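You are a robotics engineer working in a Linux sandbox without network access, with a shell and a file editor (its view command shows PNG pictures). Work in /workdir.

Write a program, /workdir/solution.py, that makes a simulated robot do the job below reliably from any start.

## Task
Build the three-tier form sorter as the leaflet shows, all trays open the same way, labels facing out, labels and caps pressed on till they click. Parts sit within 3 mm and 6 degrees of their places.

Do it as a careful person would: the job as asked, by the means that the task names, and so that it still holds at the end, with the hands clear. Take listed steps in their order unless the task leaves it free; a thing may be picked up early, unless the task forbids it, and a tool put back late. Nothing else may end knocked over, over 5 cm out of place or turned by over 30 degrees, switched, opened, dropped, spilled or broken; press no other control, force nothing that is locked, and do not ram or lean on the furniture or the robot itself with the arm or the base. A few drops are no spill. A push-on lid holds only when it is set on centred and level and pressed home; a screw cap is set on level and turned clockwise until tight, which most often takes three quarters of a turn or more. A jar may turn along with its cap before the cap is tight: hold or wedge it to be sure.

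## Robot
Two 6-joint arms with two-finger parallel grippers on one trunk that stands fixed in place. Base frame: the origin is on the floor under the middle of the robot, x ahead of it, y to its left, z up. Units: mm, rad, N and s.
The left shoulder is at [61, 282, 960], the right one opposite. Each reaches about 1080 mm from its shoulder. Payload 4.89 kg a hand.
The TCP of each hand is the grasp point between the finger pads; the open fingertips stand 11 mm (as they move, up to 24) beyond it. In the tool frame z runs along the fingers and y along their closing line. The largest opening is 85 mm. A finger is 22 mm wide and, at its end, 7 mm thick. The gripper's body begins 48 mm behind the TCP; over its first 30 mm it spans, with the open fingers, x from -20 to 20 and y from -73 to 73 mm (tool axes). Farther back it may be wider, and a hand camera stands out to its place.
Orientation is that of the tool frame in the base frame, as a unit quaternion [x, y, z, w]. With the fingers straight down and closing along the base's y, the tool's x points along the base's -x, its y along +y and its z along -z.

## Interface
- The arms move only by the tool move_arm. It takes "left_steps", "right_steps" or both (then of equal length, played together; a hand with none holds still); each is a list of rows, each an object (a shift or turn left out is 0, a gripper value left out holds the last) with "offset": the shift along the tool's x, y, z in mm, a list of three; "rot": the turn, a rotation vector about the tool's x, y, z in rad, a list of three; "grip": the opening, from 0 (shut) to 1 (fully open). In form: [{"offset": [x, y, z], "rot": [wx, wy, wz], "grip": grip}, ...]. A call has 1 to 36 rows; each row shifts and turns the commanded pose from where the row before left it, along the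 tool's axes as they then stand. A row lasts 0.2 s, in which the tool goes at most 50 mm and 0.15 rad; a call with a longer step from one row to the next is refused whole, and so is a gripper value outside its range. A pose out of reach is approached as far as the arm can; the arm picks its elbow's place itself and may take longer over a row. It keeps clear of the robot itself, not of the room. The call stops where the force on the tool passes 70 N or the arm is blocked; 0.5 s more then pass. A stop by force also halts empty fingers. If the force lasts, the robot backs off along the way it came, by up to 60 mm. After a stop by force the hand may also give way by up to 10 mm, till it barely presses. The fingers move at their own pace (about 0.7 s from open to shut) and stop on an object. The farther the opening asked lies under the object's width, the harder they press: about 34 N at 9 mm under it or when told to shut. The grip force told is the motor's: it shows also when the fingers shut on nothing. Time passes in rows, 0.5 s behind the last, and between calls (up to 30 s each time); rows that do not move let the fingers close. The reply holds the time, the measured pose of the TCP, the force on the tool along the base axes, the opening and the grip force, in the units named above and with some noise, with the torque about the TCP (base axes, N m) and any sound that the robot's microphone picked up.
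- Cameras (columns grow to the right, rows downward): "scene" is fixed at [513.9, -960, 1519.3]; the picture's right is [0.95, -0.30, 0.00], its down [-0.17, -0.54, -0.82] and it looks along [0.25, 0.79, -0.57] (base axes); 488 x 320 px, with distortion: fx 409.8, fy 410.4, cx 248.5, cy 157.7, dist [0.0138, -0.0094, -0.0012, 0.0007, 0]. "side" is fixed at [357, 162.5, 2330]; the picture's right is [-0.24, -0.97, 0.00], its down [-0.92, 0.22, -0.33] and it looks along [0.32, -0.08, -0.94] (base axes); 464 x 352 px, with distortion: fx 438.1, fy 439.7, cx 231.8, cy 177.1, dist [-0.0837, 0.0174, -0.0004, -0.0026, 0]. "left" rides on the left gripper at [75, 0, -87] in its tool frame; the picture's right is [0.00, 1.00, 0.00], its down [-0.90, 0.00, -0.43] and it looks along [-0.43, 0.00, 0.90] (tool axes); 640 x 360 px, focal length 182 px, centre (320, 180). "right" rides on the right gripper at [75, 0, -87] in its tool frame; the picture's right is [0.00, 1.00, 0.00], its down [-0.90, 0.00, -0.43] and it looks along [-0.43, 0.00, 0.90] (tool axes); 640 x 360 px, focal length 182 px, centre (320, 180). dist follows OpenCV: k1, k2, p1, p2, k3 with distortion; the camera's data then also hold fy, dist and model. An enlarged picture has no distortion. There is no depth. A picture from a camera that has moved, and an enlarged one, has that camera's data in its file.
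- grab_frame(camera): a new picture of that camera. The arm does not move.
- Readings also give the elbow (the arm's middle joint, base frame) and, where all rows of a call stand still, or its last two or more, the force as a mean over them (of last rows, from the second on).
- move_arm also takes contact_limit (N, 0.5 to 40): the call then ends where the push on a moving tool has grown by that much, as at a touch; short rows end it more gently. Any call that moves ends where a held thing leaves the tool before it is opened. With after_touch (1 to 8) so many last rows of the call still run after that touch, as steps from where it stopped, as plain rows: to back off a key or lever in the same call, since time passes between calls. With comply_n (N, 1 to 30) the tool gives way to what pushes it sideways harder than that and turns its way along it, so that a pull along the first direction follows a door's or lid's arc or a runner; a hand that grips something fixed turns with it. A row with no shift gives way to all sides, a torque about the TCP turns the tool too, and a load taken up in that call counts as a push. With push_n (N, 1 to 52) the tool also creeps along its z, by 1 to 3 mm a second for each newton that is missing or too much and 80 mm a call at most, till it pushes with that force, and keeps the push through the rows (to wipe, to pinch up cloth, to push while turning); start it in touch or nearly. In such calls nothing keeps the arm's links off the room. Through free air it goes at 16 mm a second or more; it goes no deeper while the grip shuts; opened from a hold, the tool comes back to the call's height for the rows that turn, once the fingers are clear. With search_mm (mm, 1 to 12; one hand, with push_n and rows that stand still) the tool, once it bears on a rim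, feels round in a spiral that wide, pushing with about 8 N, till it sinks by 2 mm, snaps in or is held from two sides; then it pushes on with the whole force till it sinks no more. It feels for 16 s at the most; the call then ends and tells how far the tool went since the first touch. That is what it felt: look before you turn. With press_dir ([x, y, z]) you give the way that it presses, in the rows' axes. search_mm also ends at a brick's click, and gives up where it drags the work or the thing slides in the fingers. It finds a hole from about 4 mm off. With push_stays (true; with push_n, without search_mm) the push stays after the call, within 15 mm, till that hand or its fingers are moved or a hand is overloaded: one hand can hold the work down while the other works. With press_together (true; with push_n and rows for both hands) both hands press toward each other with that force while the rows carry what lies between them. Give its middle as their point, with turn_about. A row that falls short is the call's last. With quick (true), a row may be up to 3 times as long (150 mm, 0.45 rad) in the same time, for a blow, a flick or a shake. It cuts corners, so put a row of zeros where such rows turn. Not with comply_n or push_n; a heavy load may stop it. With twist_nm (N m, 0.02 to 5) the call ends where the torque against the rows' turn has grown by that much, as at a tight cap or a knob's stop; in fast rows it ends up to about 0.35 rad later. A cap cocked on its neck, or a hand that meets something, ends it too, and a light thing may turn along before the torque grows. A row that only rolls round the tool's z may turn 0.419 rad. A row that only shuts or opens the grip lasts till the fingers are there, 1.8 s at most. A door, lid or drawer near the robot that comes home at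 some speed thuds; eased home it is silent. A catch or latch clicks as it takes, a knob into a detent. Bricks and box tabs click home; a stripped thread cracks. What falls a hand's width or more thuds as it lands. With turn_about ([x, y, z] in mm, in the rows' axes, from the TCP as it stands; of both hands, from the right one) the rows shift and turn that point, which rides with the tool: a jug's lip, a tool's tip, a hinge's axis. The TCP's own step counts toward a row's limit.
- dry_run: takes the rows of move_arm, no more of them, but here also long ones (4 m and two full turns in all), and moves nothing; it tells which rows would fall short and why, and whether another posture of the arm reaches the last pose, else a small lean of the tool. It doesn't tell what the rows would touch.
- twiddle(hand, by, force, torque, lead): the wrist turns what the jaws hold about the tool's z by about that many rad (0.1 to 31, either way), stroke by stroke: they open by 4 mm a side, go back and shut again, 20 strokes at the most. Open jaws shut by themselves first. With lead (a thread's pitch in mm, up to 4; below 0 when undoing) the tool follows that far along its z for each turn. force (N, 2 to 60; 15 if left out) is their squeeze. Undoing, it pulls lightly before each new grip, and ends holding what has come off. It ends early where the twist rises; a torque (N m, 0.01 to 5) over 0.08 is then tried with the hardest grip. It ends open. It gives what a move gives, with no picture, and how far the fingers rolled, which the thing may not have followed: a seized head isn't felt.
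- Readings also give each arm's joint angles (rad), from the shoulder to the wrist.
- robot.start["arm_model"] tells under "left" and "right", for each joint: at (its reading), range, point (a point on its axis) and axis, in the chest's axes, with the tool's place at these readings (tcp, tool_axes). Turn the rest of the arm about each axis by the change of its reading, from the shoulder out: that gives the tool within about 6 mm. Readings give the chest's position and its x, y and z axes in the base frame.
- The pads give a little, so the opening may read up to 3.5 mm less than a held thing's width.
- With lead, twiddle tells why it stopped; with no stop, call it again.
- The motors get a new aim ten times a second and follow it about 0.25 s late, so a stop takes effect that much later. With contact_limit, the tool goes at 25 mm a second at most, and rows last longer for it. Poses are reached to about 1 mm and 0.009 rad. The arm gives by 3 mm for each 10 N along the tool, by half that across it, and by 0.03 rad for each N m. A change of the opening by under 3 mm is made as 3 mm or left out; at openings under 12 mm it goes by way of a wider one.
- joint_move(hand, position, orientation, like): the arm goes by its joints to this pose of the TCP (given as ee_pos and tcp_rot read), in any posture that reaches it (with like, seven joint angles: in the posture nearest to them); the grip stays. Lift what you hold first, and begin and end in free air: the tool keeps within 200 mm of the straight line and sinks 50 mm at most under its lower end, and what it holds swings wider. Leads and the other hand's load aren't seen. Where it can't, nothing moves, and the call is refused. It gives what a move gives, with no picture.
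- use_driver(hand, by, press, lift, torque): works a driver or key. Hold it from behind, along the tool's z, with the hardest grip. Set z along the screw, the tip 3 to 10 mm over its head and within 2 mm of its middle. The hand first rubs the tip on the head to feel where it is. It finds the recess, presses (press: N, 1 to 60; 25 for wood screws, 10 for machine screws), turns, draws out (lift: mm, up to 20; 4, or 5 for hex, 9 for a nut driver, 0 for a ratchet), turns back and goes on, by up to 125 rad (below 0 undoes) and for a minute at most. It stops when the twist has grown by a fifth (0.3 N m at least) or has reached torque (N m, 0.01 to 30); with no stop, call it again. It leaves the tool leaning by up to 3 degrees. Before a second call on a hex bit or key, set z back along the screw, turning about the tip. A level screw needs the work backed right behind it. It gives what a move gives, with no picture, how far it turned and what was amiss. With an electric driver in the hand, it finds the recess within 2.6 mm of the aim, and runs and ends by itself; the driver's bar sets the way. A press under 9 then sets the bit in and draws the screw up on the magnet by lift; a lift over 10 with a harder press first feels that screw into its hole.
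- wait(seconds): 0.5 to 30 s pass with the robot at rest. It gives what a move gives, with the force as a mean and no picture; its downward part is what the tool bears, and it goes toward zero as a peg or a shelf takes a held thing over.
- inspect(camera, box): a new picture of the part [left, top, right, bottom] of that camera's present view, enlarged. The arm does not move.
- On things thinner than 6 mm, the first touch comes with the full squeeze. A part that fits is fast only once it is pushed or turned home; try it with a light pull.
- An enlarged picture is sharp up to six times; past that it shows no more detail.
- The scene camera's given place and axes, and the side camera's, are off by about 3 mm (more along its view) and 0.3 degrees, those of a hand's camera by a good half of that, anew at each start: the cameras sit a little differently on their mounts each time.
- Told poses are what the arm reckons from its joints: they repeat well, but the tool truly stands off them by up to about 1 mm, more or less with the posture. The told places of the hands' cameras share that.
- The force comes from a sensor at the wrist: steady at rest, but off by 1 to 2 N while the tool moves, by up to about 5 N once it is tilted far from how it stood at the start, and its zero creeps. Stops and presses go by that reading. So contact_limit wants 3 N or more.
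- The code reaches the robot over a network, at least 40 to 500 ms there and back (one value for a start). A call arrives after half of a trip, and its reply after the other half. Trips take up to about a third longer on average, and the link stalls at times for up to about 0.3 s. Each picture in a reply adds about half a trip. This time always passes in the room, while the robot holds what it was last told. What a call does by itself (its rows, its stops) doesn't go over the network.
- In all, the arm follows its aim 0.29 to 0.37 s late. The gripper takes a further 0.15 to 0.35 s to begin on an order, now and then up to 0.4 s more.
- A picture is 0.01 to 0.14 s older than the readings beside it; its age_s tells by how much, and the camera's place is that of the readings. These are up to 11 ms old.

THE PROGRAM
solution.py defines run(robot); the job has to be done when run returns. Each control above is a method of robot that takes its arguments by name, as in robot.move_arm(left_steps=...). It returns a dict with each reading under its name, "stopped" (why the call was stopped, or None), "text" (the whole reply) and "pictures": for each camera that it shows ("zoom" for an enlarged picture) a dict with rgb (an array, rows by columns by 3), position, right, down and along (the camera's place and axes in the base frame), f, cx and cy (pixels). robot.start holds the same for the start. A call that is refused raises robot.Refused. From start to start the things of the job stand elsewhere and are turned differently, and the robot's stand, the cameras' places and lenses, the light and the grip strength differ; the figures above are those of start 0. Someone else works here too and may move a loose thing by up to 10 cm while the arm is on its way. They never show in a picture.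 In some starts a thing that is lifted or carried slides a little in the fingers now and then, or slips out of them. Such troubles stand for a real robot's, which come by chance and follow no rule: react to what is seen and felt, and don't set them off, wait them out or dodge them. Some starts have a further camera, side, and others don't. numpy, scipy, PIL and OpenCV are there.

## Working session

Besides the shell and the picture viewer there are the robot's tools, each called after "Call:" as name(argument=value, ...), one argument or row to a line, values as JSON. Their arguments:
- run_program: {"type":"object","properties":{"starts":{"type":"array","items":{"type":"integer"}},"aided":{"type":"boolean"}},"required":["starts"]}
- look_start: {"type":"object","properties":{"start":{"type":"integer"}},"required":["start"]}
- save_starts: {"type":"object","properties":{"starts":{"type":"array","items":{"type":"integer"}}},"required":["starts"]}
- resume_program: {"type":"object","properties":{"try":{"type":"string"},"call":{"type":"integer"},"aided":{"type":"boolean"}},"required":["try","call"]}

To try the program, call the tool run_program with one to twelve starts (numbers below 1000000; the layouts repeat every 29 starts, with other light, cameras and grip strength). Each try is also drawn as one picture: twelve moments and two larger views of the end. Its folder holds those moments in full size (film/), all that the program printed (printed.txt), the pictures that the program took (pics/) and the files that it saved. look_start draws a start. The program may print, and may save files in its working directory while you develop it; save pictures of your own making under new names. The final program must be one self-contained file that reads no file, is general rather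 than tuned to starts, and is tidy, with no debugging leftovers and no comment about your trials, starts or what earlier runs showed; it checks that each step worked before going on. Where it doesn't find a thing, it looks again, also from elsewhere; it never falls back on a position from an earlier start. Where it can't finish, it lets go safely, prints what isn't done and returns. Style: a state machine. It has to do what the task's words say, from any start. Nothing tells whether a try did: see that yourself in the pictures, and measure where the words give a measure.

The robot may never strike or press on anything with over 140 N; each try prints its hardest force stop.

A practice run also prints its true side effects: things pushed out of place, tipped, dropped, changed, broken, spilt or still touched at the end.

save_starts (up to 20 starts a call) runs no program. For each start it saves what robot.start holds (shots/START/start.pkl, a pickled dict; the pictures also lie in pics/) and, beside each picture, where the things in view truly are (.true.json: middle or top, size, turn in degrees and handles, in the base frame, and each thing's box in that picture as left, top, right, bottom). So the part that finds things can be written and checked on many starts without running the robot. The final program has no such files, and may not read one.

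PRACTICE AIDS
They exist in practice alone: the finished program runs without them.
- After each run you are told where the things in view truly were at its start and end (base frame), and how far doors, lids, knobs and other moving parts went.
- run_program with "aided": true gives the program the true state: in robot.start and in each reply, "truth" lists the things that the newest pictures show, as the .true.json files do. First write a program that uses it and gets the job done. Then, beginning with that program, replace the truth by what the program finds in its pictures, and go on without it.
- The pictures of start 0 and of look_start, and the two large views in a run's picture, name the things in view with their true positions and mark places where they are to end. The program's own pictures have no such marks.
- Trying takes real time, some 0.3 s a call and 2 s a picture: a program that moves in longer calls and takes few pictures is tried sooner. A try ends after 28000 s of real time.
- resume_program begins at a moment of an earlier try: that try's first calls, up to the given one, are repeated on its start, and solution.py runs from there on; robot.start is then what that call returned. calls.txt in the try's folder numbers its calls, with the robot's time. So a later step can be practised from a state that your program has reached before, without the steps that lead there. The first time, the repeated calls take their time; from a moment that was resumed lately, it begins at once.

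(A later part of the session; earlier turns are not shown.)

```bash
cd /workdir && cat dev/j_eyes.py
```

```text
# ----------------------------------------------------------------- looking

OVERVIEWS = [((620, 230, 1050), 0.35), ((540, 190, 1130), 0.5), ((680, 260, 1100), 0.25)]
PARKING = (420, 300, 1070)
PATCHES = {"label": (9, 330, 2600, 26), "cap": (11, 130, 1000), "tray": (20, 6000, 200000)}
SEARCH_SPOTS = [(0, 0, 0), (-190, 0, 0), (190, 0, 0)] + [
    (x, side * y, 0) for x in (-115, 60, 220) for y in (170, 360, 520) for side in (-1, 1)]


class Eyes:
    """Takes the hands' cameras to where they are needed and keeps the bench up to date."""

    def __init__(self, bench, arms, planner):
        self.bench, self.arms, self.planner = bench, arms, planner
        self.duds, self.doubted = [], []

    def view(self, arm, point=None, radius=0.0):
        picture = arm.picture(point, radius)
        hands = [(hand_shape(round(min(each.opening + 0.8, 85))), each.pose) for each in self.arms]
        return View(picture, told_camera(picture) @ arm.trim, hands)

    def bring(self, arm, pose, opening=None):
        """Takes an arm to a pose by a free way."""
        if opening is not None and abs(opening - arm.opening) < 3:
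            opening = None
        arm.travel(self.planner.route(arm, pose, opening), opening)

    def park(self, arm):
        """Takes an empty hand out of the way."""
        place = np.array(PARKING) * (1, arm.kinematics.side, 1)
        if np.linalg.norm(arm.pose[:3, 3] - place) > 20:
            roll = arm.kinematics.solve(arm.pose)[0][0, 5]
            upright = turn(Z * np.clip(roll, -1.5, 1.5) * -arm.kinematics.side) @ DOWN
            self.bring(arm, frame(place, upright))

    def look_from(self, point, distance, merit, *without):
        """Brings the handier camera to bear on a point; gives the arm, or None."""
        bodies = self.bench.solids(*without) + self.bench.backdrop
        for arm in sorted(self.arms, key=lambda each: -each.kinematics.side * point[1]):
            if arm.load is None:
                if self.planner.other(arm).load is None:
                    self.park(self.planner.other(arm))
                pose = self.planner.vantage(arm, point, distance, merit, bodies)
                if pose is not None:
                    self.bring(arm, pose)
                    return arm
        return None

    def overview(self, attempt):
        """Takes both hands high over the table's front."""
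        place, pitch = OVERVIEWS[attempt % len(OVERVIEWS)]
        for arm in sorted(self.arms, key=lambda each: each.kinematics.side * each.pose[1, 3]):
            self.bring(arm, frame(np.array(place) * (1, arm.kinematics.side, 1), turn(-Y * pitch) @ DOWN), 85)

    def locate_tray(self, tray, level, arms, views):
        """The pose of a level tray, or None; enlarged pictures tell which way it opens."""
        pose = find_tray(tray, views, level)
        if pose is None:
            return None
        close = [self.view(arm, pose[:3, 3], 135) for arm in arms]
        keep("tray", part=tray.name, views=close, bodies=[], pose=pose)
        return tray_facing(tray, pose, close, self.bench.solids(tray))

    def review(self, attempt):
        """Makes sure where the tower stands and, with both hands free, the racks and their trays."""
        bench, top = self.bench, self.bench.top_tray()
        free = all(arm.load is None for arm in self.arms)
        if free:
            self.overview(attempt)
            arms = self.arms
            packed = [tray for tray in bench.things() if tray in bench.trays and not tray.stray and tray.seat is None]
        else:
            arms = [self.look_from(top.pose[:3, 3] + TRAY_HEIGHT * Z, 330, lambda way: 3 * way[2])]
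            arms, packed = [arm for arm in arms if arm is not None], []
        views = [self.view(arm) for arm in arms]
        for tray in [top, *packed]:
            pose = self.refit(tray, views, (3, 3, 0.5, 0, 0, 0.02), 0.55)
            if pose is None:
                pose = self.locate_tray(tray, tray.pose[2, 3], arms, views)
            if tray is not top:
                tray.pose, tray.sure = tray.pose if pose is None else pose, pose is not None
            elif pose is not None:
                bench.move_tower(pose @ flat_frame(0, 0, 0, np.pi * (pose[:3, 0] @ top.pose[:3, 0] < 0)))
        for arm in self.arms if free else ():
            self.review_rack(arm, views)

    def still_seated(self, part):
        """Whether a built-in part is seen in its seat, from where the hands stand or else from close by."""
        point = part.pose[:3, 3]

        def seen_by(arm):
            views = [self.view(arm, point, part.shape.size + 15)]
            return self.refit(part, views, (1.5, 1.5, 1, 0, 0, 0), 0.45) is not None

        if any(map(seen_by, sorted(self.arms, key=lambda arm: gap_between(arm.pose, part.pose)[0]))):
            return True
        arm = self.look_from(point, 200, lambda way: -4 * abs(angle_between(way, Z) - 0.6), part)
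        return arm is None or seen_by(arm)

    def review_rack(self, arm, views):
        """Follows the rack on an arm's side, if it has been shoved."""
        shape, pose = self.bench.racks[arm.kinematics.side]
        bodies = [body for body in self.bench.solids() if body[1] is not pose]
        found = find_shoved(shape, pose, views, bodies)
        if found is not None:
            close = [self.view(arm, apply(found, (x, 0, RAIL_TOP)), 90) for x in (-70, 70)]
            self.bench.move_rack(arm.kinematics.side, fit(shape, found, close, (3, 3, 0.3, 0, 0, 0.02), bodies).pose)

    def survey(self, attempt):
        """Finds the table, the trays, the racks with what they hold, and the loose parts."""
        bench = self.bench
        self.overview(attempt)
        for arm in self.arms:
            arm.calibrate()
        views = [self.view(arm) for arm in self.arms]
        bench.table = find_table(views, TABLE_HEIGHT)
        bench.racks = {}
        bench.backdrop = find_backdrop(views, bench.table, 385)
        for part in bench.parts:
            part.lose()
        for tray, level in zip(bench.trays, TABLE_HEIGHT + np.array([0, BOARD_TOP, BOARD_TOP])):
            tray.pose, tray.sure = self.locate_tray(tray, level, self.arms, views), True
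            if tray.pose is None:
                raise Setback(f"the {tray.name} is not seen")
            tray.homes["rack"] = tray.pose
        for side in (-1, 1):
            views += self.survey_rack(side, attempt)
        self.sight(views)
        keep('survey', part='', views=views, bodies=bench.solids(), pose=None)

    def survey_rack(self, side, attempt):
        bench, views = self.bench, []
        along, across = bench.table[:3, 0], bench.table[:3, 1]
        base = bench.trays[0].pose[:3, 3]
        middle = base + side * 410 * across + 30 * Z
        for lean in (-0.45, 0.3):
            wanted = unit(Z + lean * along - side * 0.2 * (1 + attempt) * across)
            arm = self.look_from(middle, 280, lambda way: 6 * way @ wanted)
            if arm is not None:
                views += [self.view(arm, middle + step * along, 95) for step in (-80, 80)]
        views += [self.view(arm)] if arm is not None else []
        guess = find_rack(views, bench.table, base, side)
        if guess is None:
            raise Setback("a rack is not seen")
        rack = fit(rack_shape(side), guess, views, (4, 4, 0.3, 0, 0, 0.02), bench.solids()).pose
        bench.racks[side] = rack_shape(side), rack
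        stock = [(bench.risers, frame((x, 0, RAIL_TOP + 20)), 2) for x in RAIL_RISERS]
        stock += [(bench.caps, frame((x, 0, RAIL_TOP + 7)), 2) for x in RAIL_CAPS]
        stock += [([bench.divider], flat_frame(0, -HOLDER_Y, BOARD_TOP + 20, np.pi / 2), 15)] * (side < 0)
        for parts, slot, play in stock:
            part = next((each for each in parts if each.pose is None), None)
            if part is not None:
                found = fit(part.shape, rack @ slot, views, (play, 2, 0.5, 0, 0, 0), bench.solids(), rack[:3, :3])
                note("stock", part.name, found.pose, found.share, found.count, self.painted(part, found.pose, views))
                if found.share > 0.45 and self.painted(part, found.pose, views) > 0.6:
                    part.pose, part.sure, part.homes["rack"] = found.pose, True, found.pose
        return views

    def painted(self, part, pose, views, colour=None):
        """The share of a label's or a cap's visible bulk that shows its colour, or the one given."""
        if part.colour == "pale" or part in self.bench.trays:
            return 1.0
        points, bodies = apply(pose, 0.75 * part.shape.points), self.bench.solids(part)
        window = 18 * (part in self.bench.labels)
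        shown = [view.shows(colour or part.colour, points[view.sees(points, bodies)], window) for view in views]
        return float(np.concatenate(shown).mean()) if sum(map(len, shown)) > 5 else 0.0

    def sightings(self, part, views):
        """Places where the views show a patch like the part that no known thing accounts for."""
        bench = self.bench
        known = [apply(other.pose, other.shape.points) for other in bench.things()
                 if other.sure and (other.colour == part.colour or other is bench.divider)]
        known.append(apply(bench.backdrop[1][1], LEAFLET * (1, 0.98, 0.95) + 14 * Z))
        points = []
        for view in views:
            for uv in view.blobs(part.colour, TABLE_HEIGHT + 12, *PATCHES[part.name.split()[-1]], known=known):
                ray = view.rays(uv)
                point = bench.surface(view.eye, ray)
                if point is not None and point[2] > TABLE_HEIGHT - 2:
                    point = point + ray * 9 / min(ray[2], -0.3)
                    if self.worth_a_look(part, point):
                        points.append(point)
        places, points = [], np.reshape(points, (-1, 3))
        while len(points):
            near = np.linalg.norm(points[:, None] - points, axis=2) < 1.1 * part.shape.size
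            group = near[near.sum(1).argmax()]
            places.append((int(group.sum()), points[group].mean(0)))
            points = points[~group]
        return places

    def worth_a_look(self, part, point):
        """Whether a point is open from above, and neither a like part's place nor tried before."""
        bench = self.bench
        taken = [other.pose[:3, 3] for other in bench.things(part) if other.name == part.name]
        return (clearance(point[None, None], 0.0, bench.backdrop, 1.0)[0] > -12
                and all(np.linalg.norm(point - other) > 14 for other in self.duds + taken)
                and (part in bench.trays or bench.levels(point[None], part)[0] < point[2] + 35))

    def sight(self, views):
        """Gives rough places to those labels and caps that have none."""
        bench = self.bench
        for parts in [[label] for label in bench.labels] + [bench.caps]:
            missing = [part for part in parts if part.pose is None]
            for count, point in self.sightings(missing[0], views) if missing else ():
                note("sighting", parts[0].name, count, point)
                if missing and count >= 2 and self.worth_a_look(missing[0], point):
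                    missing.pop(0).pose = frame(point)

    def leads(self, part, spot, views, wide, least):
        """Rough poses in which the close views of a spot or the wide ones may show the part, the best first."""
        bench, poses = self.bench, []
        if part.colour != "pale":
            poses += [frame(point) for count, point in self.sightings(part, views + wide)
                      if count > 1 or np.linalg.norm(point - spot) < 150]
        spots = open_spots(bench.solids(), spot, 135, round(3 * grain(part.shape.size)))
        spots = spots[~bench.by_colour(part, spots) & (clearance(spots[:, None], 0.0, bench.backdrop) > 20)]
        if len(spots) and len(views) > 1:
            found = spot_by_edges(part, spots, views, bench.solids())
            note("by edges", *[x for merit, pose in found[:3] for x in (merit, pose[:3, 3])])
            poses += [pose for merit, pose in found[:3] if merit > least]
        return poses

    def search(self, part, attempt):
        """Looks for a part, first where it was last seen and then ever farther from there."""
        bench, tower = self.bench, self.bench.trays[0].pose
        start = apply(bench.table, (250, -250, 0)) if part.last_seen is None else part.last_seen
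        spots = [start] + sorted(apply(tower, SEARCH_SPOTS), key=lambda spot: np.linalg.norm(spot - start))
        self.duds, self.doubted = self.doubted, []
        for spot in np.array(spots):
            spot[2] = max(bench.levels(spot[None])[0], TABLE_HEIGHT) + 8
            outward = unit((spot - tower[:3, 3] - X) * (1, 1, 0))
            views, wide = [], []
            for side in (-1, 1):
                wanted = unit(Z + 0.45 * turn(Z * side * (1.0 + 0.4 * (attempt % 3))) @ outward)
                arm = self.look_from(spot, 280, lambda way: 6 * way @ wanted)
                if arm is not None:
                    views.append(self.view(arm, spot, 110 + part.shape.size))
                    wide += [] if part.colour == "pale" else [self.view(arm)]
            keep("search", part=part.name, views=views + wide, bodies=bench.solids(), pose=None, spot=spot)
            if self.at_home(part, views):
                return
            for pose in self.leads(part, spot, views, wide, 1.7 - 0.3 * attempt):
                if self.worth_a_look(part, pose[:3, 3]):
                    part.pose = pose
                    self.examine(part)
                    if part.sure:
                        return

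    def at_home(self, part, views):
        """Whether the views show the part in a hole or a slot that takes it; its pose is then set."""
        for home in part.homes.values():
            spread, least = ((6, 6, 2, 0, 0, 0), 0.56) if part.shape.round else ((3, 14, 2, 0, 0.02, 0.02), 0.66)
            found = fit(part.shape, home, views, spread, self.bench.solids(part), home[:3, :3])
            note("at home", part.name, found.pose[:3, 3] - home[:3, 3], found.share, found.count)
            if found.share > least and found.count > 120 and self.painted(part, found.pose, views) > 0.6:
                part.pose, part.sure, part.doubtful = found.pose, True, False
                return True
        return False

    def examine(self, part):
        """Looks at a sighted part from several sides, till it is clear how it lies or that it isn't there."""
        bench, views, guess = self.bench, [], None
        point, size = part.pose[:3, 3].copy(), max(part.shape.size, 32)

        def merit(way):
            apart = min([angle_between(way, view.eye - point) for view in views] + [0.9])
            sideways = 0.0 if guess is None else abs(way @ guess.pose[:3, 2])
            return 2 * apart + sideways - 2 * abs(angle_between(way, Z) - 0.62)

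        for _ in range(5):
            arm = self.look_from(point, 128 + 1.8 * size, merit, part)
            if arm is None:
                break
            views.append(self.view(arm, point, size + 30))
            if len(views) >= 3:
                if self.at_home(part, views):
                    return
                guess = self.recognise(part, views)
                if guess is None or not part.doubtful:
                    break
                point = part.pose[:3, 3]
        keep("examine", part=part.name, point=point, views=views, bodies=bench.solids(part), pose=part.pose)
        if guess is None:
            self.duds.append(point)
            part.lose()
        self.sight(views)
        for other in bench.things(part):
            if not other.sure and np.linalg.norm(other.pose[:3, 3] - point) < 50:
                self.recognise(other, views)
                other.sure = other.sure and not other.doubtful

    def recognise(self, part, views):
        """Takes the pose that the views show for a sighted part; gives the Guess, or None."""
        bench, point, size = self.bench, part.pose[:3, 3], part.shape.size
        bodies = bench.solids(part)
        spots = open_spots(bodies, point, size + 25, round(3 * grain(size)))
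        by_colour = bench.by_colour(part, point[None])[0]
        guess = identify(part, spots, views, bodies, by_colour) if len(spots) else None
        if guess is None or guess.merit < 1.5 or self.mere_shade(part, guess.pose, views):
            note("unrecognised", part.name, point, guess and guess.merit)
            part.sure = False
            return None
        pose, part.doubtful = bench.settled(part, guess.pose), guess.margin < 0.12
        if part in bench.labels + bench.trays:
            facing = (tray_facing if part in bench.trays else label_facing)(part, pose, views, bodies)
            pose, part.doubtful = (pose, True) if facing is None else (facing, False)
        elif part in bench.caps:
            part.doubtful |= np.abs(pose[2, :3]).max() < 0.9999 and not part.laid_out
        part.pose, part.sure = pose, True
        note("recognised", part.name, part.pose, guess.merit, guess.margin, guess.flat, part.doubtful)
        return guess

    def mere_shade(self, part, pose, views):
        """Whether what looks like a cap beside the base tray is only a dark corner of its wall."""
        base = self.bench.trays[0]
        outside = (np.abs(apply(inverse(base.pose), pose[:3, 3])[:2]) > (114, 80)).any()
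        return part in self.bench.caps and outside and self.painted(part, pose, views, base.colour) > 0.3

    def doubt(self, part):
        """Forgets where a part seems to lie, so that the next search passes that place by."""
        self.doubted.append(part.pose[:3, 3])
        part.lose()

    def refit(self, part, views, spread, least=0.35):
        """Fits a part where it is thought to be; gives the pose, or None if it isn't there."""
        found = fit(part.shape, part.pose, views, spread, self.bench.solids(part))
        painted = self.painted(part, found.pose, views)
        note("refit", part.name, found.pose[:3, 3] - part.pose[:3, 3], rotvec(found.pose[:3, :3] @ part.pose[:3, :3].T), found.share, found.count, painted)
        keep("refit", part=part.name, views=views, prior=part.pose, pose=found.pose, bodies=self.bench.solids(part))
        return found.pose if found.share > least and found.count > 12 and painted > 0.4 else None

    def close_view(self, arm, part, margin=15):
        """What a hand sees of a part that it holds or stands over."""
        return self.view(arm, None if part.shape.size > 50 else part.pose[:3, 3], part.shape.size + margin)

    def line_up(self, arm, support, from_aside):
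        """Looks at the arm's load near its seat, and gives the pose of the tray that takes it.

        A load that has moved in the fingers is also looked at from aside.
        """
        part, spread = arm.load, (4, 4, 1, 0.004, 0.004, 0.02)
        whole = self.view(arm)
        if part in self.bench.trays:
            corners = sorted(apply(support.pose, [(x, y, TRAY_HEIGHT) for x, y in HOLES]),
                             key=lambda corner: -np.linalg.norm(corner - part.pose[:3, 3]))
            views, close = [whole] + [self.view(arm, corner, 60) for corner in corners[:2]], [whole]
        else:
            close = [self.view(arm, part.pose[:3, 3] - Z * (0.4 * part.kind.entry + 5), part.shape.size + 16)]
            views = [whole, *close]
        found = self.refit(support, views, spread, 0.45)
        if found is None or from_aside or self.in_hand(arm, close):
            aside = self.side_views(arm)
            seen = self.refit(support, aside, spread, 0.45)
            found = seen if found is None else found
            if found is None:
                raise Setback(f"the {support.name} is not where it was")
            for view in aside if seen is not None else ():
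                view.move(found @ inverse(seen) @ view.camera)
                close.append(view)
            self.in_hand(arm, close)
        return found

    def side_views(self, arm):
        """What the other hand sees of this arm's load and of what lies under it."""
        part, along = arm.load, self.bench.table[:3, 0]
        across = -arm.kinematics.side * self.bench.table[:3, 1]
        tray = part in self.bench.trays
        point = part.pose[:3, 3] + (90 * across - 15 * Z) * tray
        wanted = unit(across + 0.8 * Z - 0.3 * along)
        helper = self.look_from(point, 240, lambda way: 5 * way @ wanted, part)
        if helper is None:
            return []
        if tray:
            return [self.view(helper, point - 30 * across + step * along, 85) for step in (-55, 55)]
        return [self.view(helper), self.view(helper, point, part.shape.size + 25)]

    def in_hand(self, arm, views):
        """Brings the hold on the arm's load up to date; tells whether it has moved in the fingers."""
        part, bodies, R = arm.load, self.bench.solids(arm.load), arm.pose[:3, :3]
        pose, pads = arm.pose @ inverse(arm.grasp), apply(arm.pose, (0, 0, finger_tip(arm.opening) - 8))
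        play, droop = (1.0, 0.03) if part in self.bench.trays else (0.3, 0.01)

        def fitted(guess, down, aside, along, angle):
            return fit(part.shape, guess, views, (aside, play, along, droop, angle, 0.01), bodies,
                       R @ axes_from(down, Y), pads)

        close = found = fitted(pose, arm.plumb, 1.2, 0.6, 0.01 if part in self.bench.labels else 0.04)
        least = close.share + (0.14 if len(views) == 1 else 0.05)
        ways = [arm.plumb] + [arm.downward()] * (angle_between(arm.plumb, arm.downward()) > 0.3)
        others = [(arm.plumb, fitted(arm.pose @ inverse(arm.hold), arm.plumb, 1.5, 1.2, 0.04))]
        others += [(down, fitted(shifted(pose, slide * R @ down), down, 2.5, 4.5, 0.2))
                   for down in ways for slide in np.arange(0, min(part.shape.size, 36), 6)]
        for down, wide in others:
            sunk = (apply(wide.pose @ inverse(pose), pads) - pads) @ R @ down
            worth = wide.share - max(0.002 * sunk, -0.04 * sunk)
            if worth > least:
                found, least = wide, worth
        D = inverse(arm.pose) @ found.pose @ arm.grasp
        note("in hand", part.name, found.pose[:3, 3] - pose[:3, 3], rotvec(D[:3, :3]), close.share, found.share, found.count)
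        keep("hand", part=part.name, views=views, prior=pose, pose=found.pose, bodies=[], tool=arm.pose, opening=arm.opening, plumb=arm.plumb)
        if found.share < 0.36:
            raise Setback(f"the {part.name} is not seen in the hand")
        part.pose, arm.hold = found.pose, inverse(found.pose) @ arm.pose
        return found is not close
```

```bash
cd /workdir && cat dev/i_plan.py
```

```text
# ---------------------------------------------------------------- planning

Move = collections.namedtuple("Move", "arm pick hold width spare risk place final")
SPARE = 7
HEADROOM = 58.0
SLIDE = 18.0
SHOVE_GAP = 16.0
REGRIP = 3.0
STAGES = [(740, 300), (740, -280), (620, 300), (620, 60), (620, -250)]
TOOL_AXES = np.array([turn(turn(Z * heading)[:, 0] * tilt) @ turn(Z * roll) @ DOWN
                      for tilt, count in ((0, 1), (0.3, 6), (0.6, 10), (0.9, 12))
                      for heading in np.arange(count) * 2 * np.pi / count
                      for roll in np.arange(12) * np.pi / 6])


def raised(poses, by):
    """Tool poses drawn back upward within the plane of their finger pads."""
    closing = poses[..., :3, 1]
    poses = poses.copy()
    poses[..., :3, 3] += by * unit(Z - closing * closing[..., 2:])
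    return poses


class Planner:
    """Chooses holds, routes and places to look from."""

    def __init__(self, bench, arms):
        self.bench, self.arms = bench, arms
        self.misses = []

    def other(self, arm):
        return self.arms[1 - self.arms.index(arm)]

    def link_gaps(self, arm, q, bodies):
        """The least gap of the arm's links to the bodies, with more leeway for all but the backdrop."""
        links, radii = arm.link_balls(q)
        work = [body for body in bodies if all(body is not each for each in self.bench.backdrop)]
        return np.minimum(clearance(links, radii + 7, work, 30.0), clearance(links, radii, self.bench.backdrop, 30.0))

    def reach_costs(self, arm, tools, bodies):
        """How awkward each tool pose is for the arm; infinite where it can't stand or rise."""
        q, room = arm.posture(tools)
        room = np.minimum(room, arm.posture(frame(Z * HEADROOM) @ tools)[1])
        costs = np.where(room > 0.04, 2 * np.exp(-np.maximum(room, 0) / 0.12), np.inf)
        able = np.isfinite(costs)
        if able.any():
            body = hand_balls(30)[hand_balls(30)[:, 3] > 14]
            above = np.hstack([placed(tools[able], body[:, :3]) + share * HEADROOM * Z for share in (0.5, 1)])
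            gap = np.minimum(self.link_gaps(arm, q[able], bodies),
                             3 * clearance(above, np.tile(body[:, 3], 2) + 2, bodies, 10.0))
            across = np.maximum(-arm.kinematics.side * tools[able, 1, 3], 0) / 250
            costs[able] += np.where(gap > 0, 0.5 - gap / 60 + 1.5 * np.exp(-np.abs(gap) / 3) + across, np.inf)
        return costs

    def hand_costs(self, tools, widths, bodies, spare, margin):
        """How cramped, steep and hard to watch each hold is, whichever arm takes it."""
        gaps = np.full(len(tools), -9.0)
        for width in np.unique(widths):
            balls = grip_balls(int(width), spare)
            near = np.flatnonzero((widths == width) & (tools[:, 2, 2] < -0.2))
            lowest = (tools[near, 2, :3] @ balls[:, :3].T - balls[:, 3]).min(1) + tools[near, 2, 3]
            near = near[lowest > TABLE_HEIGHT + margin]
            if len(near):
                gaps[near] = clearance(placed(tools[near], balls[:, :3]), balls[:, 3], bodies, 10.0)
        tilt = np.arccos(np.clip(-tools[:, 2, 2], -1, 1))
        sight = np.arccos(np.clip(-tools[:, 2, :3] @ unit((-75, 0, 100)), -1, 1))
        costs = 2.5 * np.exp(-np.maximum(gaps, 0) / 2.5) + 0.8 * tilt ** 2 + (sight - 0.55) ** 2
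        return np.where(gaps > margin, costs, np.inf)

    def hold_costs(self, kind, pose, holds, widths, bodies, spare=SPARE, margin=1.2):
        """The cost (arm, hold) of holding a part that lies so, and the tool's pose for each."""
        tools = ((pose @ kind.turns)[:, None] @ holds).reshape(-1, 4, 4)
        hand = self.hand_costs(tools, np.tile(np.rint(widths), len(kind.turns)), bodies, spare, margin)
        costs, able = np.full((len(self.arms), len(tools)), np.inf), np.isfinite(hand)
        if able.any():
            for row, arm in zip(costs, self.arms):
                row[able] = hand[able] + self.reach_costs(arm, tools[able], bodies)
        costs = costs.reshape(len(self.arms), len(kind.turns), len(holds))
        return costs.min(1), pose @ kind.turns[costs.argmin(1)] @ holds

    def first_costs(self, part, pose, spare):
        """The cost (arm, hold) of each way to pick a part up, and the tool's pose for each."""
        kind = part.kind
        costs, picks = self.hold_costs(kind, pose, kind.holds, kind.widths, self.bench.obstacles(part), spare)
        for miss in self.misses:
            costs += 3 * (np.abs(picks - miss) < frame((6, 6, 6), 0.15) + 0.01).all((2, 3))
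        return costs + kind.costs, picks

    def stages(self, part, rests):
        """Poses in which the part may be laid down to be taken anew; one that rolls, well off the edge."""
        spots, found = self.bench.clearings(part), []
        if part.shape.round and self.bench.inland(spots).any():
            spots = spots[self.bench.inland(spots)]
        nearest = {np.hypot(spots[:, 0] - x, 0.5 * (spots[:, 1] - y)).argmin() for x, y in STAGES if len(spots)}
        for spot in spots[sorted(nearest)]:
            found += [flat_frame(*spot, yaw) @ rest for rest in rests
                      for yaw in yaw_of(self.bench.table) + np.arange(12) * np.pi / 6]
        return found

    def plan(self, part, goal, fall=0.0):
        """The first move of the cheapest way to bring a part to its goal, or None.

        Where the direct way is poor, the part may be laid down and taken anew, several times over.
        It may then be let go so far above the surface as the fall says.
        """
        kind, bodies = part.kind, self.bench.obstacles(part)
        first, picks = self.first_costs(part, part.pose, SPARE)
        last = to_go = self.hold_costs(kind, goal, kind.holds, kind.widths, bodies)[0]
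        rests = [shifted(rest, fall * Z) for rest in kind.rests]
        stages = self.stages(part, rests) if (first + last).min() > 7 and part.shape.size < 100 else []
        if stages:
            costs = np.array([self.hold_costs(kind, stage, kind.holds, kind.widths, bodies)[0]
                              + 0.5 * ~self.bench.inland(stage[:3, 3]) for stage in stages])
            for _ in range(3):
                onward = (costs + kind.costs + to_go).min((1, 2)) + REGRIP
                by_way = costs + onward[:, None, None]
                to_go = np.minimum(last, by_way.min(0))
        a, h = np.unravel_index((first + to_go).argmin(), first.shape)
        note("plan", part.name, first[a, h], to_go[a, h], (first + last).min(), kind.costs[h])
        if not np.isfinite(first[a, h] + to_go[a, h]):
            return None
        final = last[a, h] <= to_go[a, h]
        return Move(self.arms[a], picks[a, h], inverse(part.pose) @ picks[a, h], kind.widths[h], SPARE,
                    first[a, h], goal if final else stages[by_way[:, a, h].argmin()], final)

    def fishing(self, part):
        """A rough move that only takes a part out into the open, or None.

        The fingers shut on it as it lies, so it may turn between them.
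        """
        kind, middle, moves = part.kind, part.pose[:3, 3], []
        if part in self.bench.caps:
            options = [(frame(middle + Z), 17, 0.0)]
        else:
            options = [(frame(middle, turn(Z * skew) @ part.pose[:3, :3]), SPARE + round(35 * abs(skew)),
                        6 * abs(skew)) for skew in (0, -0.25, 0.25, -0.5, 0.5)]
        for pose, spare, penalty in options:
            costs, picks = self.first_costs(part, pose, spare)
            a, h = np.unravel_index((costs + kind.costs).argmin(), costs.shape)
            if np.isfinite(costs[a, h]):
                moves.append(Move(self.arms[a], picks[a, h], inverse(pose) @ picks[a, h], kind.widths[h],
                                  spare, costs[a, h] + penalty, None, False))
        note("fishing", part.name, *[move.risk for move in moves])
        return min(moves, key=lambda move: move.risk, default=None)

    def meeting(self, giver, goal):
        """How the other hand may take the giver's load over in the air: the giver's pose and a Move."""
        part, taker = giver.load, self.other(giver)
        kind, bodies = part.kind, self.bench.obstacles(part)
        last = self.hold_costs(kind, goal, kind.holds, kind.widths, bodies)[0][self.arms.index(taker)]
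        theirs, mine = hand_balls(round(giver.opening) + 10), hand_balls(30)
        best = (np.inf,)
        for h, flip in itertools.product(np.flatnonzero(np.isfinite(last)), kind.turns):
            hold = flip @ kind.holds[h]
            apart = np.linalg.norm(apply(hold, mine[:, :3])[:, None] - apply(giver.hold, theirs[:, :3]), axis=2)
            spread = angle_between(hold[:3, 2], giver.hold[:3, 2])
            if (apart - mine[:, 3:] - theirs[:, 3]).min() < 10 or spread < 1.1:
                continue
            R = axes_from(-Z, giver.kinematics.side * Y) @ axes_from(
                hold[:3, 2] + giver.hold[:3, 2], hold[:3, 2] - giver.hold[:3, 2]).T
            for back in (60, 140):
                pose = frame(self.bench.trays[0].pose[:3, 3] + (-back, 0, 270), R)
                cost = last[h] + kind.costs[h] + sum(self.reach_costs(arm, (pose @ grasp)[None], bodies)[0]
                                                     for arm, grasp in ((giver, giver.hold), (taker, hold)))
                if cost < best[0]:
                    best = cost, pose @ giver.hold, Move(taker, pose @ hold, hold, kind.widths[h], 26, cost, goal, True)
        if not np.isfinite(best[0]):
            raise Setback(f"no way is found to hand the {part.name} over")
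        return best[1:]

    def dragging(self, part):
        """How shut fingertips may bear on a cornered part and draw it out: arm, pose and way; or None."""
        bodies, middle = self.bench.obstacles(part), apply(part.pose, part.shape.middle)
        way = self.freest(part, [turn(Z * angle)[:, 0] for angle in np.arange(16) * np.pi / 8], (8, 16, 30))[0]
        for lead in (0, 4, 8):
            column = middle + np.arange(40, -1, -0.5)[:, None] * Z
            top = column[np.argmax(part.shape.distance(apply(inverse(part.pose), column)) < 0)]
            found = self.pressing(top + lead * way, bodies)
            if found is not None:
                return (*found, way)
        return None

    def shoving(self, part):
        """How shut fingertips may stand behind a part's end to push it along: arm, pose and way; or None."""
        axis = Z if part.shape.round else Y
        if abs(part.pose[2, :3] @ axis) > 0.5:
            return None
        along = unit(part.pose[:3, :3] @ axis * (1, 1, 0))
        for way in self.freest(part, [along, -along], range(20, 161, 20)):
            behind = apply(part.pose, -np.sign(way @ along) * part.shape.most * axis) - SHOVE_GAP * way
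            behind[2] = max(behind[2] - 4, self.bench.levels(behind[None], part)[0] + 2.5)
            found = self.pressing(behind, self.bench.obstacles())
            if found is not None and apply(inverse(self.bench.table), part.pose[:3, 3] + 64 * way)[0] > 40:
                return (*found, way)
        return None

    def freest(self, part, ways, steps):
        """These level ways out from a part, the one with the most room at these distances first."""
        ways, middle = np.array(ways), apply(part.pose, part.shape.middle)
        walls = [body for body in self.bench.obstacles(part) if body[1] is not self.bench.table]
        room = sum(clearance((middle + step * ways + height * Z)[:, None], 0.0, walls, 12 + height)
                   for step in steps for height in (0, 20, 100))
        return ways[np.argsort(-room)]

    def placing(self, arm, places):
        """The best of these places for the arm's load, turned as suits the hold; or None."""
        part, k = arm.load, self.arms.index(arm)
        bodies, best = self.bench.obstacles(part), (np.inf, None)
        for place in places:
            costs, tools = self.hold_costs(part.kind, place, arm.hold[None], [arm.opening], bodies, margin=-0.5)
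            if costs[k, 0] < best[0]:
                best = costs[k, 0], tools[k, 0] @ inverse(arm.hold)
        return best[1]

    def laying(self, arm, like):
        """A pose in the open for the arm's load, leaning as in the pose given; or None."""
        balls = arm.hand_balls()
        lowest = (apply(like @ arm.hold, balls[:, :3])[:, 2] - balls[:, 3]).min()
        return self.placing(arm, self.stages(arm.load, [frame(Z * (like[2, 3] - lowest + 1), like[:3, :3])]))

    def spare(self, tool, width, bodies, most):
        """How much wider than a part the fingers can stand at this pose."""
        spares = [spare for spare in (36, 24, 16, 11, SPARE) if spare <= most]
        gaps = [clearance(placed(tool[None], balls[:, :3]), balls[:, 3], bodies, 3.0)[0]
                for balls in (grip_balls(round(width), spare) for spare in spares)]
        return next(spare for spare, gap in zip(spares, gaps) if gap >= gaps[-1] - 0.1)

    def gaps(self, arm, tools, balls):
        """The least gap of the arm, its hand and its load to all else, for each tool pose.

        A load wants more room below it, since it may slide down in the fingers.
        """
        q, room = arm.posture(tools)
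        bodies, other = self.bench.obstacles(arm.load), self.other(arm)
        hand = placed(tools, balls[:, :3])
        links, radii = arm.link_balls(q)
        gaps = np.minimum(clearance(hand, balls[:, 3], bodies, 30.0), self.link_gaps(arm, q, bodies) + 10)
        load = hand[:, balls[:, 3] == 0]
        if load.size:
            gaps = np.minimum(gaps, np.maximum(clearance(load - SLIDE * Z, 0.0, bodies, 30.0), 0) + 5)
        theirs, their_radii = other.link_balls(other.kinematics.solve(other.pose)[0])
        coarse = hand_balls(round(other.opening))[::4]
        theirs = np.vstack([theirs[0], apply(other.pose, coarse[:, :3])])
        their_radii = np.append(their_radii, coarse[:, 3] + 15)
        mine, radii = np.hstack([links, hand[:, ::3]]), np.append(radii, balls[::3, 3] + 10)
        apart = np.linalg.norm(mine[:, :, None] - theirs, axis=3) - radii[:, None] - their_radii
        least = min(arm.posture(arm.pose[None])[1][0] - 0.02, 0.0)
        return np.where(room > least, np.minimum(gaps, apart.min((1, 2))), -100.0)

    def legs(self, arm, A, B):
        """The straight way from one pose to another, if the arm can follow it, else the joints' way."""
        distance, angle = gap_between(A, B)
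        shares = np.linspace(0, 1, 2 + int(max(distance / 15, angle / 0.06)))
        straight = np.array([blend(A, B, share) for share in shares])
        q, room = arm.kinematics.solve(straight)
        if room.min() >= min(room[0], room[-1], 0.1) - 0.02 and np.abs(np.diff(q, axis=0)).max() < 0.2:
            return straight
        shares = np.linspace(0, 1, 2 + int(np.abs(q[-1] - q[0]).sum() / 0.05))
        curved = arm.kinematics.links(q[0] + shares[:, None] * (q[-1] - q[0]))[0]
        curved[0], curved[-1] = A, B
        return curved

    def route(self, arm, goal, opening=None):
        """Legs from where the arm stands to the goal that keep clear of all that is known."""
        start, balls = arm.pose, arm.hand_balls()
        if opening is not None:
            balls = np.vstack([balls, hand_balls(round(opening))])
        ends = np.maximum(self.gaps(arm, np.array([start, goal]), balls), (-25, 0))
        best, margin = None, -3.0
        for ways in self.ways(arm, start, goal) if arm.load is None else self.laden_ways(arm, start, goal):
            if len(ways) > 2 and arm.kinematics.solve(ways[1:-1])[1].min() < 0.02:
                continue
            legs = [self.legs(arm, a, b) for a, b in zip(ways, ways[1:])]
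            tools = np.concatenate(legs)
            away = [np.linalg.norm(tools[:, :3, 3] - end[:3, 3], axis=1) for end in (start, goal)]
            needed = np.minimum(18, np.minimum(ends[0] + 0.15 * away[0], ends[1] + 0.15 * away[1]) - 1)
            gaps = self.gaps(arm, tools[1:], balls)
            worst = (np.where(gaps > 10, np.maximum(gaps - needed[1:], -2), gaps - needed[1:])).min()
            if worst >= 0:
                return legs
            if worst > margin:
                best, margin = legs, worst
        if best is None:
            raise Setback(f"the {arm.hand} arm finds no free way")
        return best

    def laden_ways(self, arm, start, goal):
        """Corners for routes with a load: those first on which it stays low and well over the table."""
        def hazard(a, b):
            distance, angle = gap_between(a, b)
            inland, _, height = apply(inverse(self.bench.table), np.linspace(a[:3, 3], b[:3, 3], 5)).T
            return (3 + max(distance / ROW_SHIFT, angle / ROW_TURN)) * np.exp(-2.5 * inland / height).mean()

        found = list(self.ways(arm, start, goal))
        for share, lift in itertools.product((0.3, 0.55), (15, 65, 140)):
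            up = shifted(start, lift * Z)
            turned = frame(up[:3, 3] + share * (goal - start)[:3, 3] * (1, 1, 0), goal[:3, :3])
            if self.gaps(arm, self.legs(arm, up, turned), arm.hand_balls()).min() > 18:
                found += [[start, up, *rest] for rest in itertools.islice(self.ways(arm, turned, goal), 7)]
        return sorted(found, key=lambda corners: sum(map(hazard, corners, corners[1:])))

    def ways(self, arm, start, goal):
        """Corners for routes, the likeliest first."""
        def over(pose, level, back):
            inward = unit((arm.kinematics.base - pose[:3, 3]) * (1, 1, 0))
            return shifted(pose, max(level - pose[2, 3], 0) * Z + back * inward)

        yield [start, goal]
        low = min(start[2, 3], goal[2, 3])
        for back in (0, 45, 110):
            for level in low + np.array([45, 90, 140, 200, 260, 330]):
                lifted = [over(pose, level, back * (level > pose[2, 3])) for pose in (start, goal)]
                yield [start] + [up for up, end in zip(lifted, (start, goal)) if up[2, 3] > end[2, 3]] + [goal]
        for level in (0, 80, 160):
            for (x, z), y in itertools.product(((520, 330), (690, 220)), (200, 330, 60)):
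                middle = frame((x, arm.kinematics.side * y, TABLE_HEIGHT + z), blend(start, goal, 0.5)[:3, :3])
                yield [start, over(start, start[2, 3] + level + 1, 0.3 * level), middle,
                       over(goal, goal[2, 3] + level + 1, 0.3 * level), goal]

    def vantage(self, arm, point, distance, merit, bodies):
        """A tool pose whose camera shows the point, from a direction that has merit; or None."""
        ways = np.array([turn(Z * heading) @ (math.sin(slant), 0, math.cos(slant))
                         for slant, count in ((0, 1), (0.3, 8), (0.6, 16), (0.85, 16))
                         for heading in np.arange(count) * 2 * np.pi / count])
        worth = np.array([merit(way) if in_sight(point[None], point + 400 * way, bodies)[0] else -np.inf
                          for way in ways])
        camera = arm.camera(np.eye(4))
        sight = -(ways @ TOOL_AXES) @ camera[:3, :3]
        across, down = (sight[..., k] / np.maximum(sight[..., 2], 1e-3) for k in (0, 1))
        axes, way = np.nonzero((np.abs(across) < 0.8) & (down > -0.65) & (down < -0.08) & np.isfinite(worth))
        tools = np.tile(np.eye(4), (len(way), 1, 1))
        tools[:, :3, :3] = TOOL_AXES[axes]
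        tools[:, :3, 3] = point + distance * ways[way] - TOOL_AXES[axes] @ camera[:3, 3]
        q, room = arm.kinematics.solve(tools)
        effort = np.abs(q - arm.kinematics.solve(arm.pose)[0]).max(1, initial=0)
        order = np.argsort(0.25 * effort + 0.15 * np.abs(across[axes, way]) - worth[way])
        order = order[room[order] > 0.1]
        for first in range(0, min(len(order), 600), 60):
            batch = tools[order[first:first + 60]]
            free = self.gaps(arm, batch, arm.hand_balls()) > 20
            if free.any():
                return batch[free.argmax()]
        return None

    def pressing(self, point, bodies):
        """The arm and the pose with which shut fingertips best bear on a point from above, or None."""
        R = np.array([turn(Z * heading) @ turn(X * tilt) @ DOWN for heading in np.arange(24) * np.pi / 12
                      for tilt in (0, -0.2, 0.2, -0.35, 0.35, -0.5, 0.5, -0.65, 0.65, -0.8, 0.8)])
        tips = np.column_stack([np.zeros(len(R)), -6 * np.sign(R[:, 2, 1].round(3)), np.full(len(R), finger_tip(0))])
        tools, balls = np.tile(np.eye(4), (len(R), 1, 1)), hand_balls(0)
        tools[:, :3, :3], tools[:, :3, 3] = R, point - np.einsum("nij,nj->ni", R, tips)
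        gaps = clearance(placed(tools, balls[:, :3]), balls[:, 3], bodies, 12.0)
        cramp = np.where(gaps > 1.5, 2 - gaps / 6, np.inf) + 3 * (1 - R[:, 2, 2] ** 2)
        costs = np.array([cramp + self.reach_costs(arm, tools, bodies) + np.linalg.norm(arm.pose[:3, 3] - point) / 800
                          + 0.1 * np.abs(arm.kinematics.solve(tools)[0] - arm.kinematics.solve(arm.pose)[0]).max(1)
                          for arm in self.arms])
        a, k = np.unravel_index(costs.argmin(), costs.shape)
        return (self.arms[a], tools[k]) if np.isfinite(costs[a, k]) else None
```

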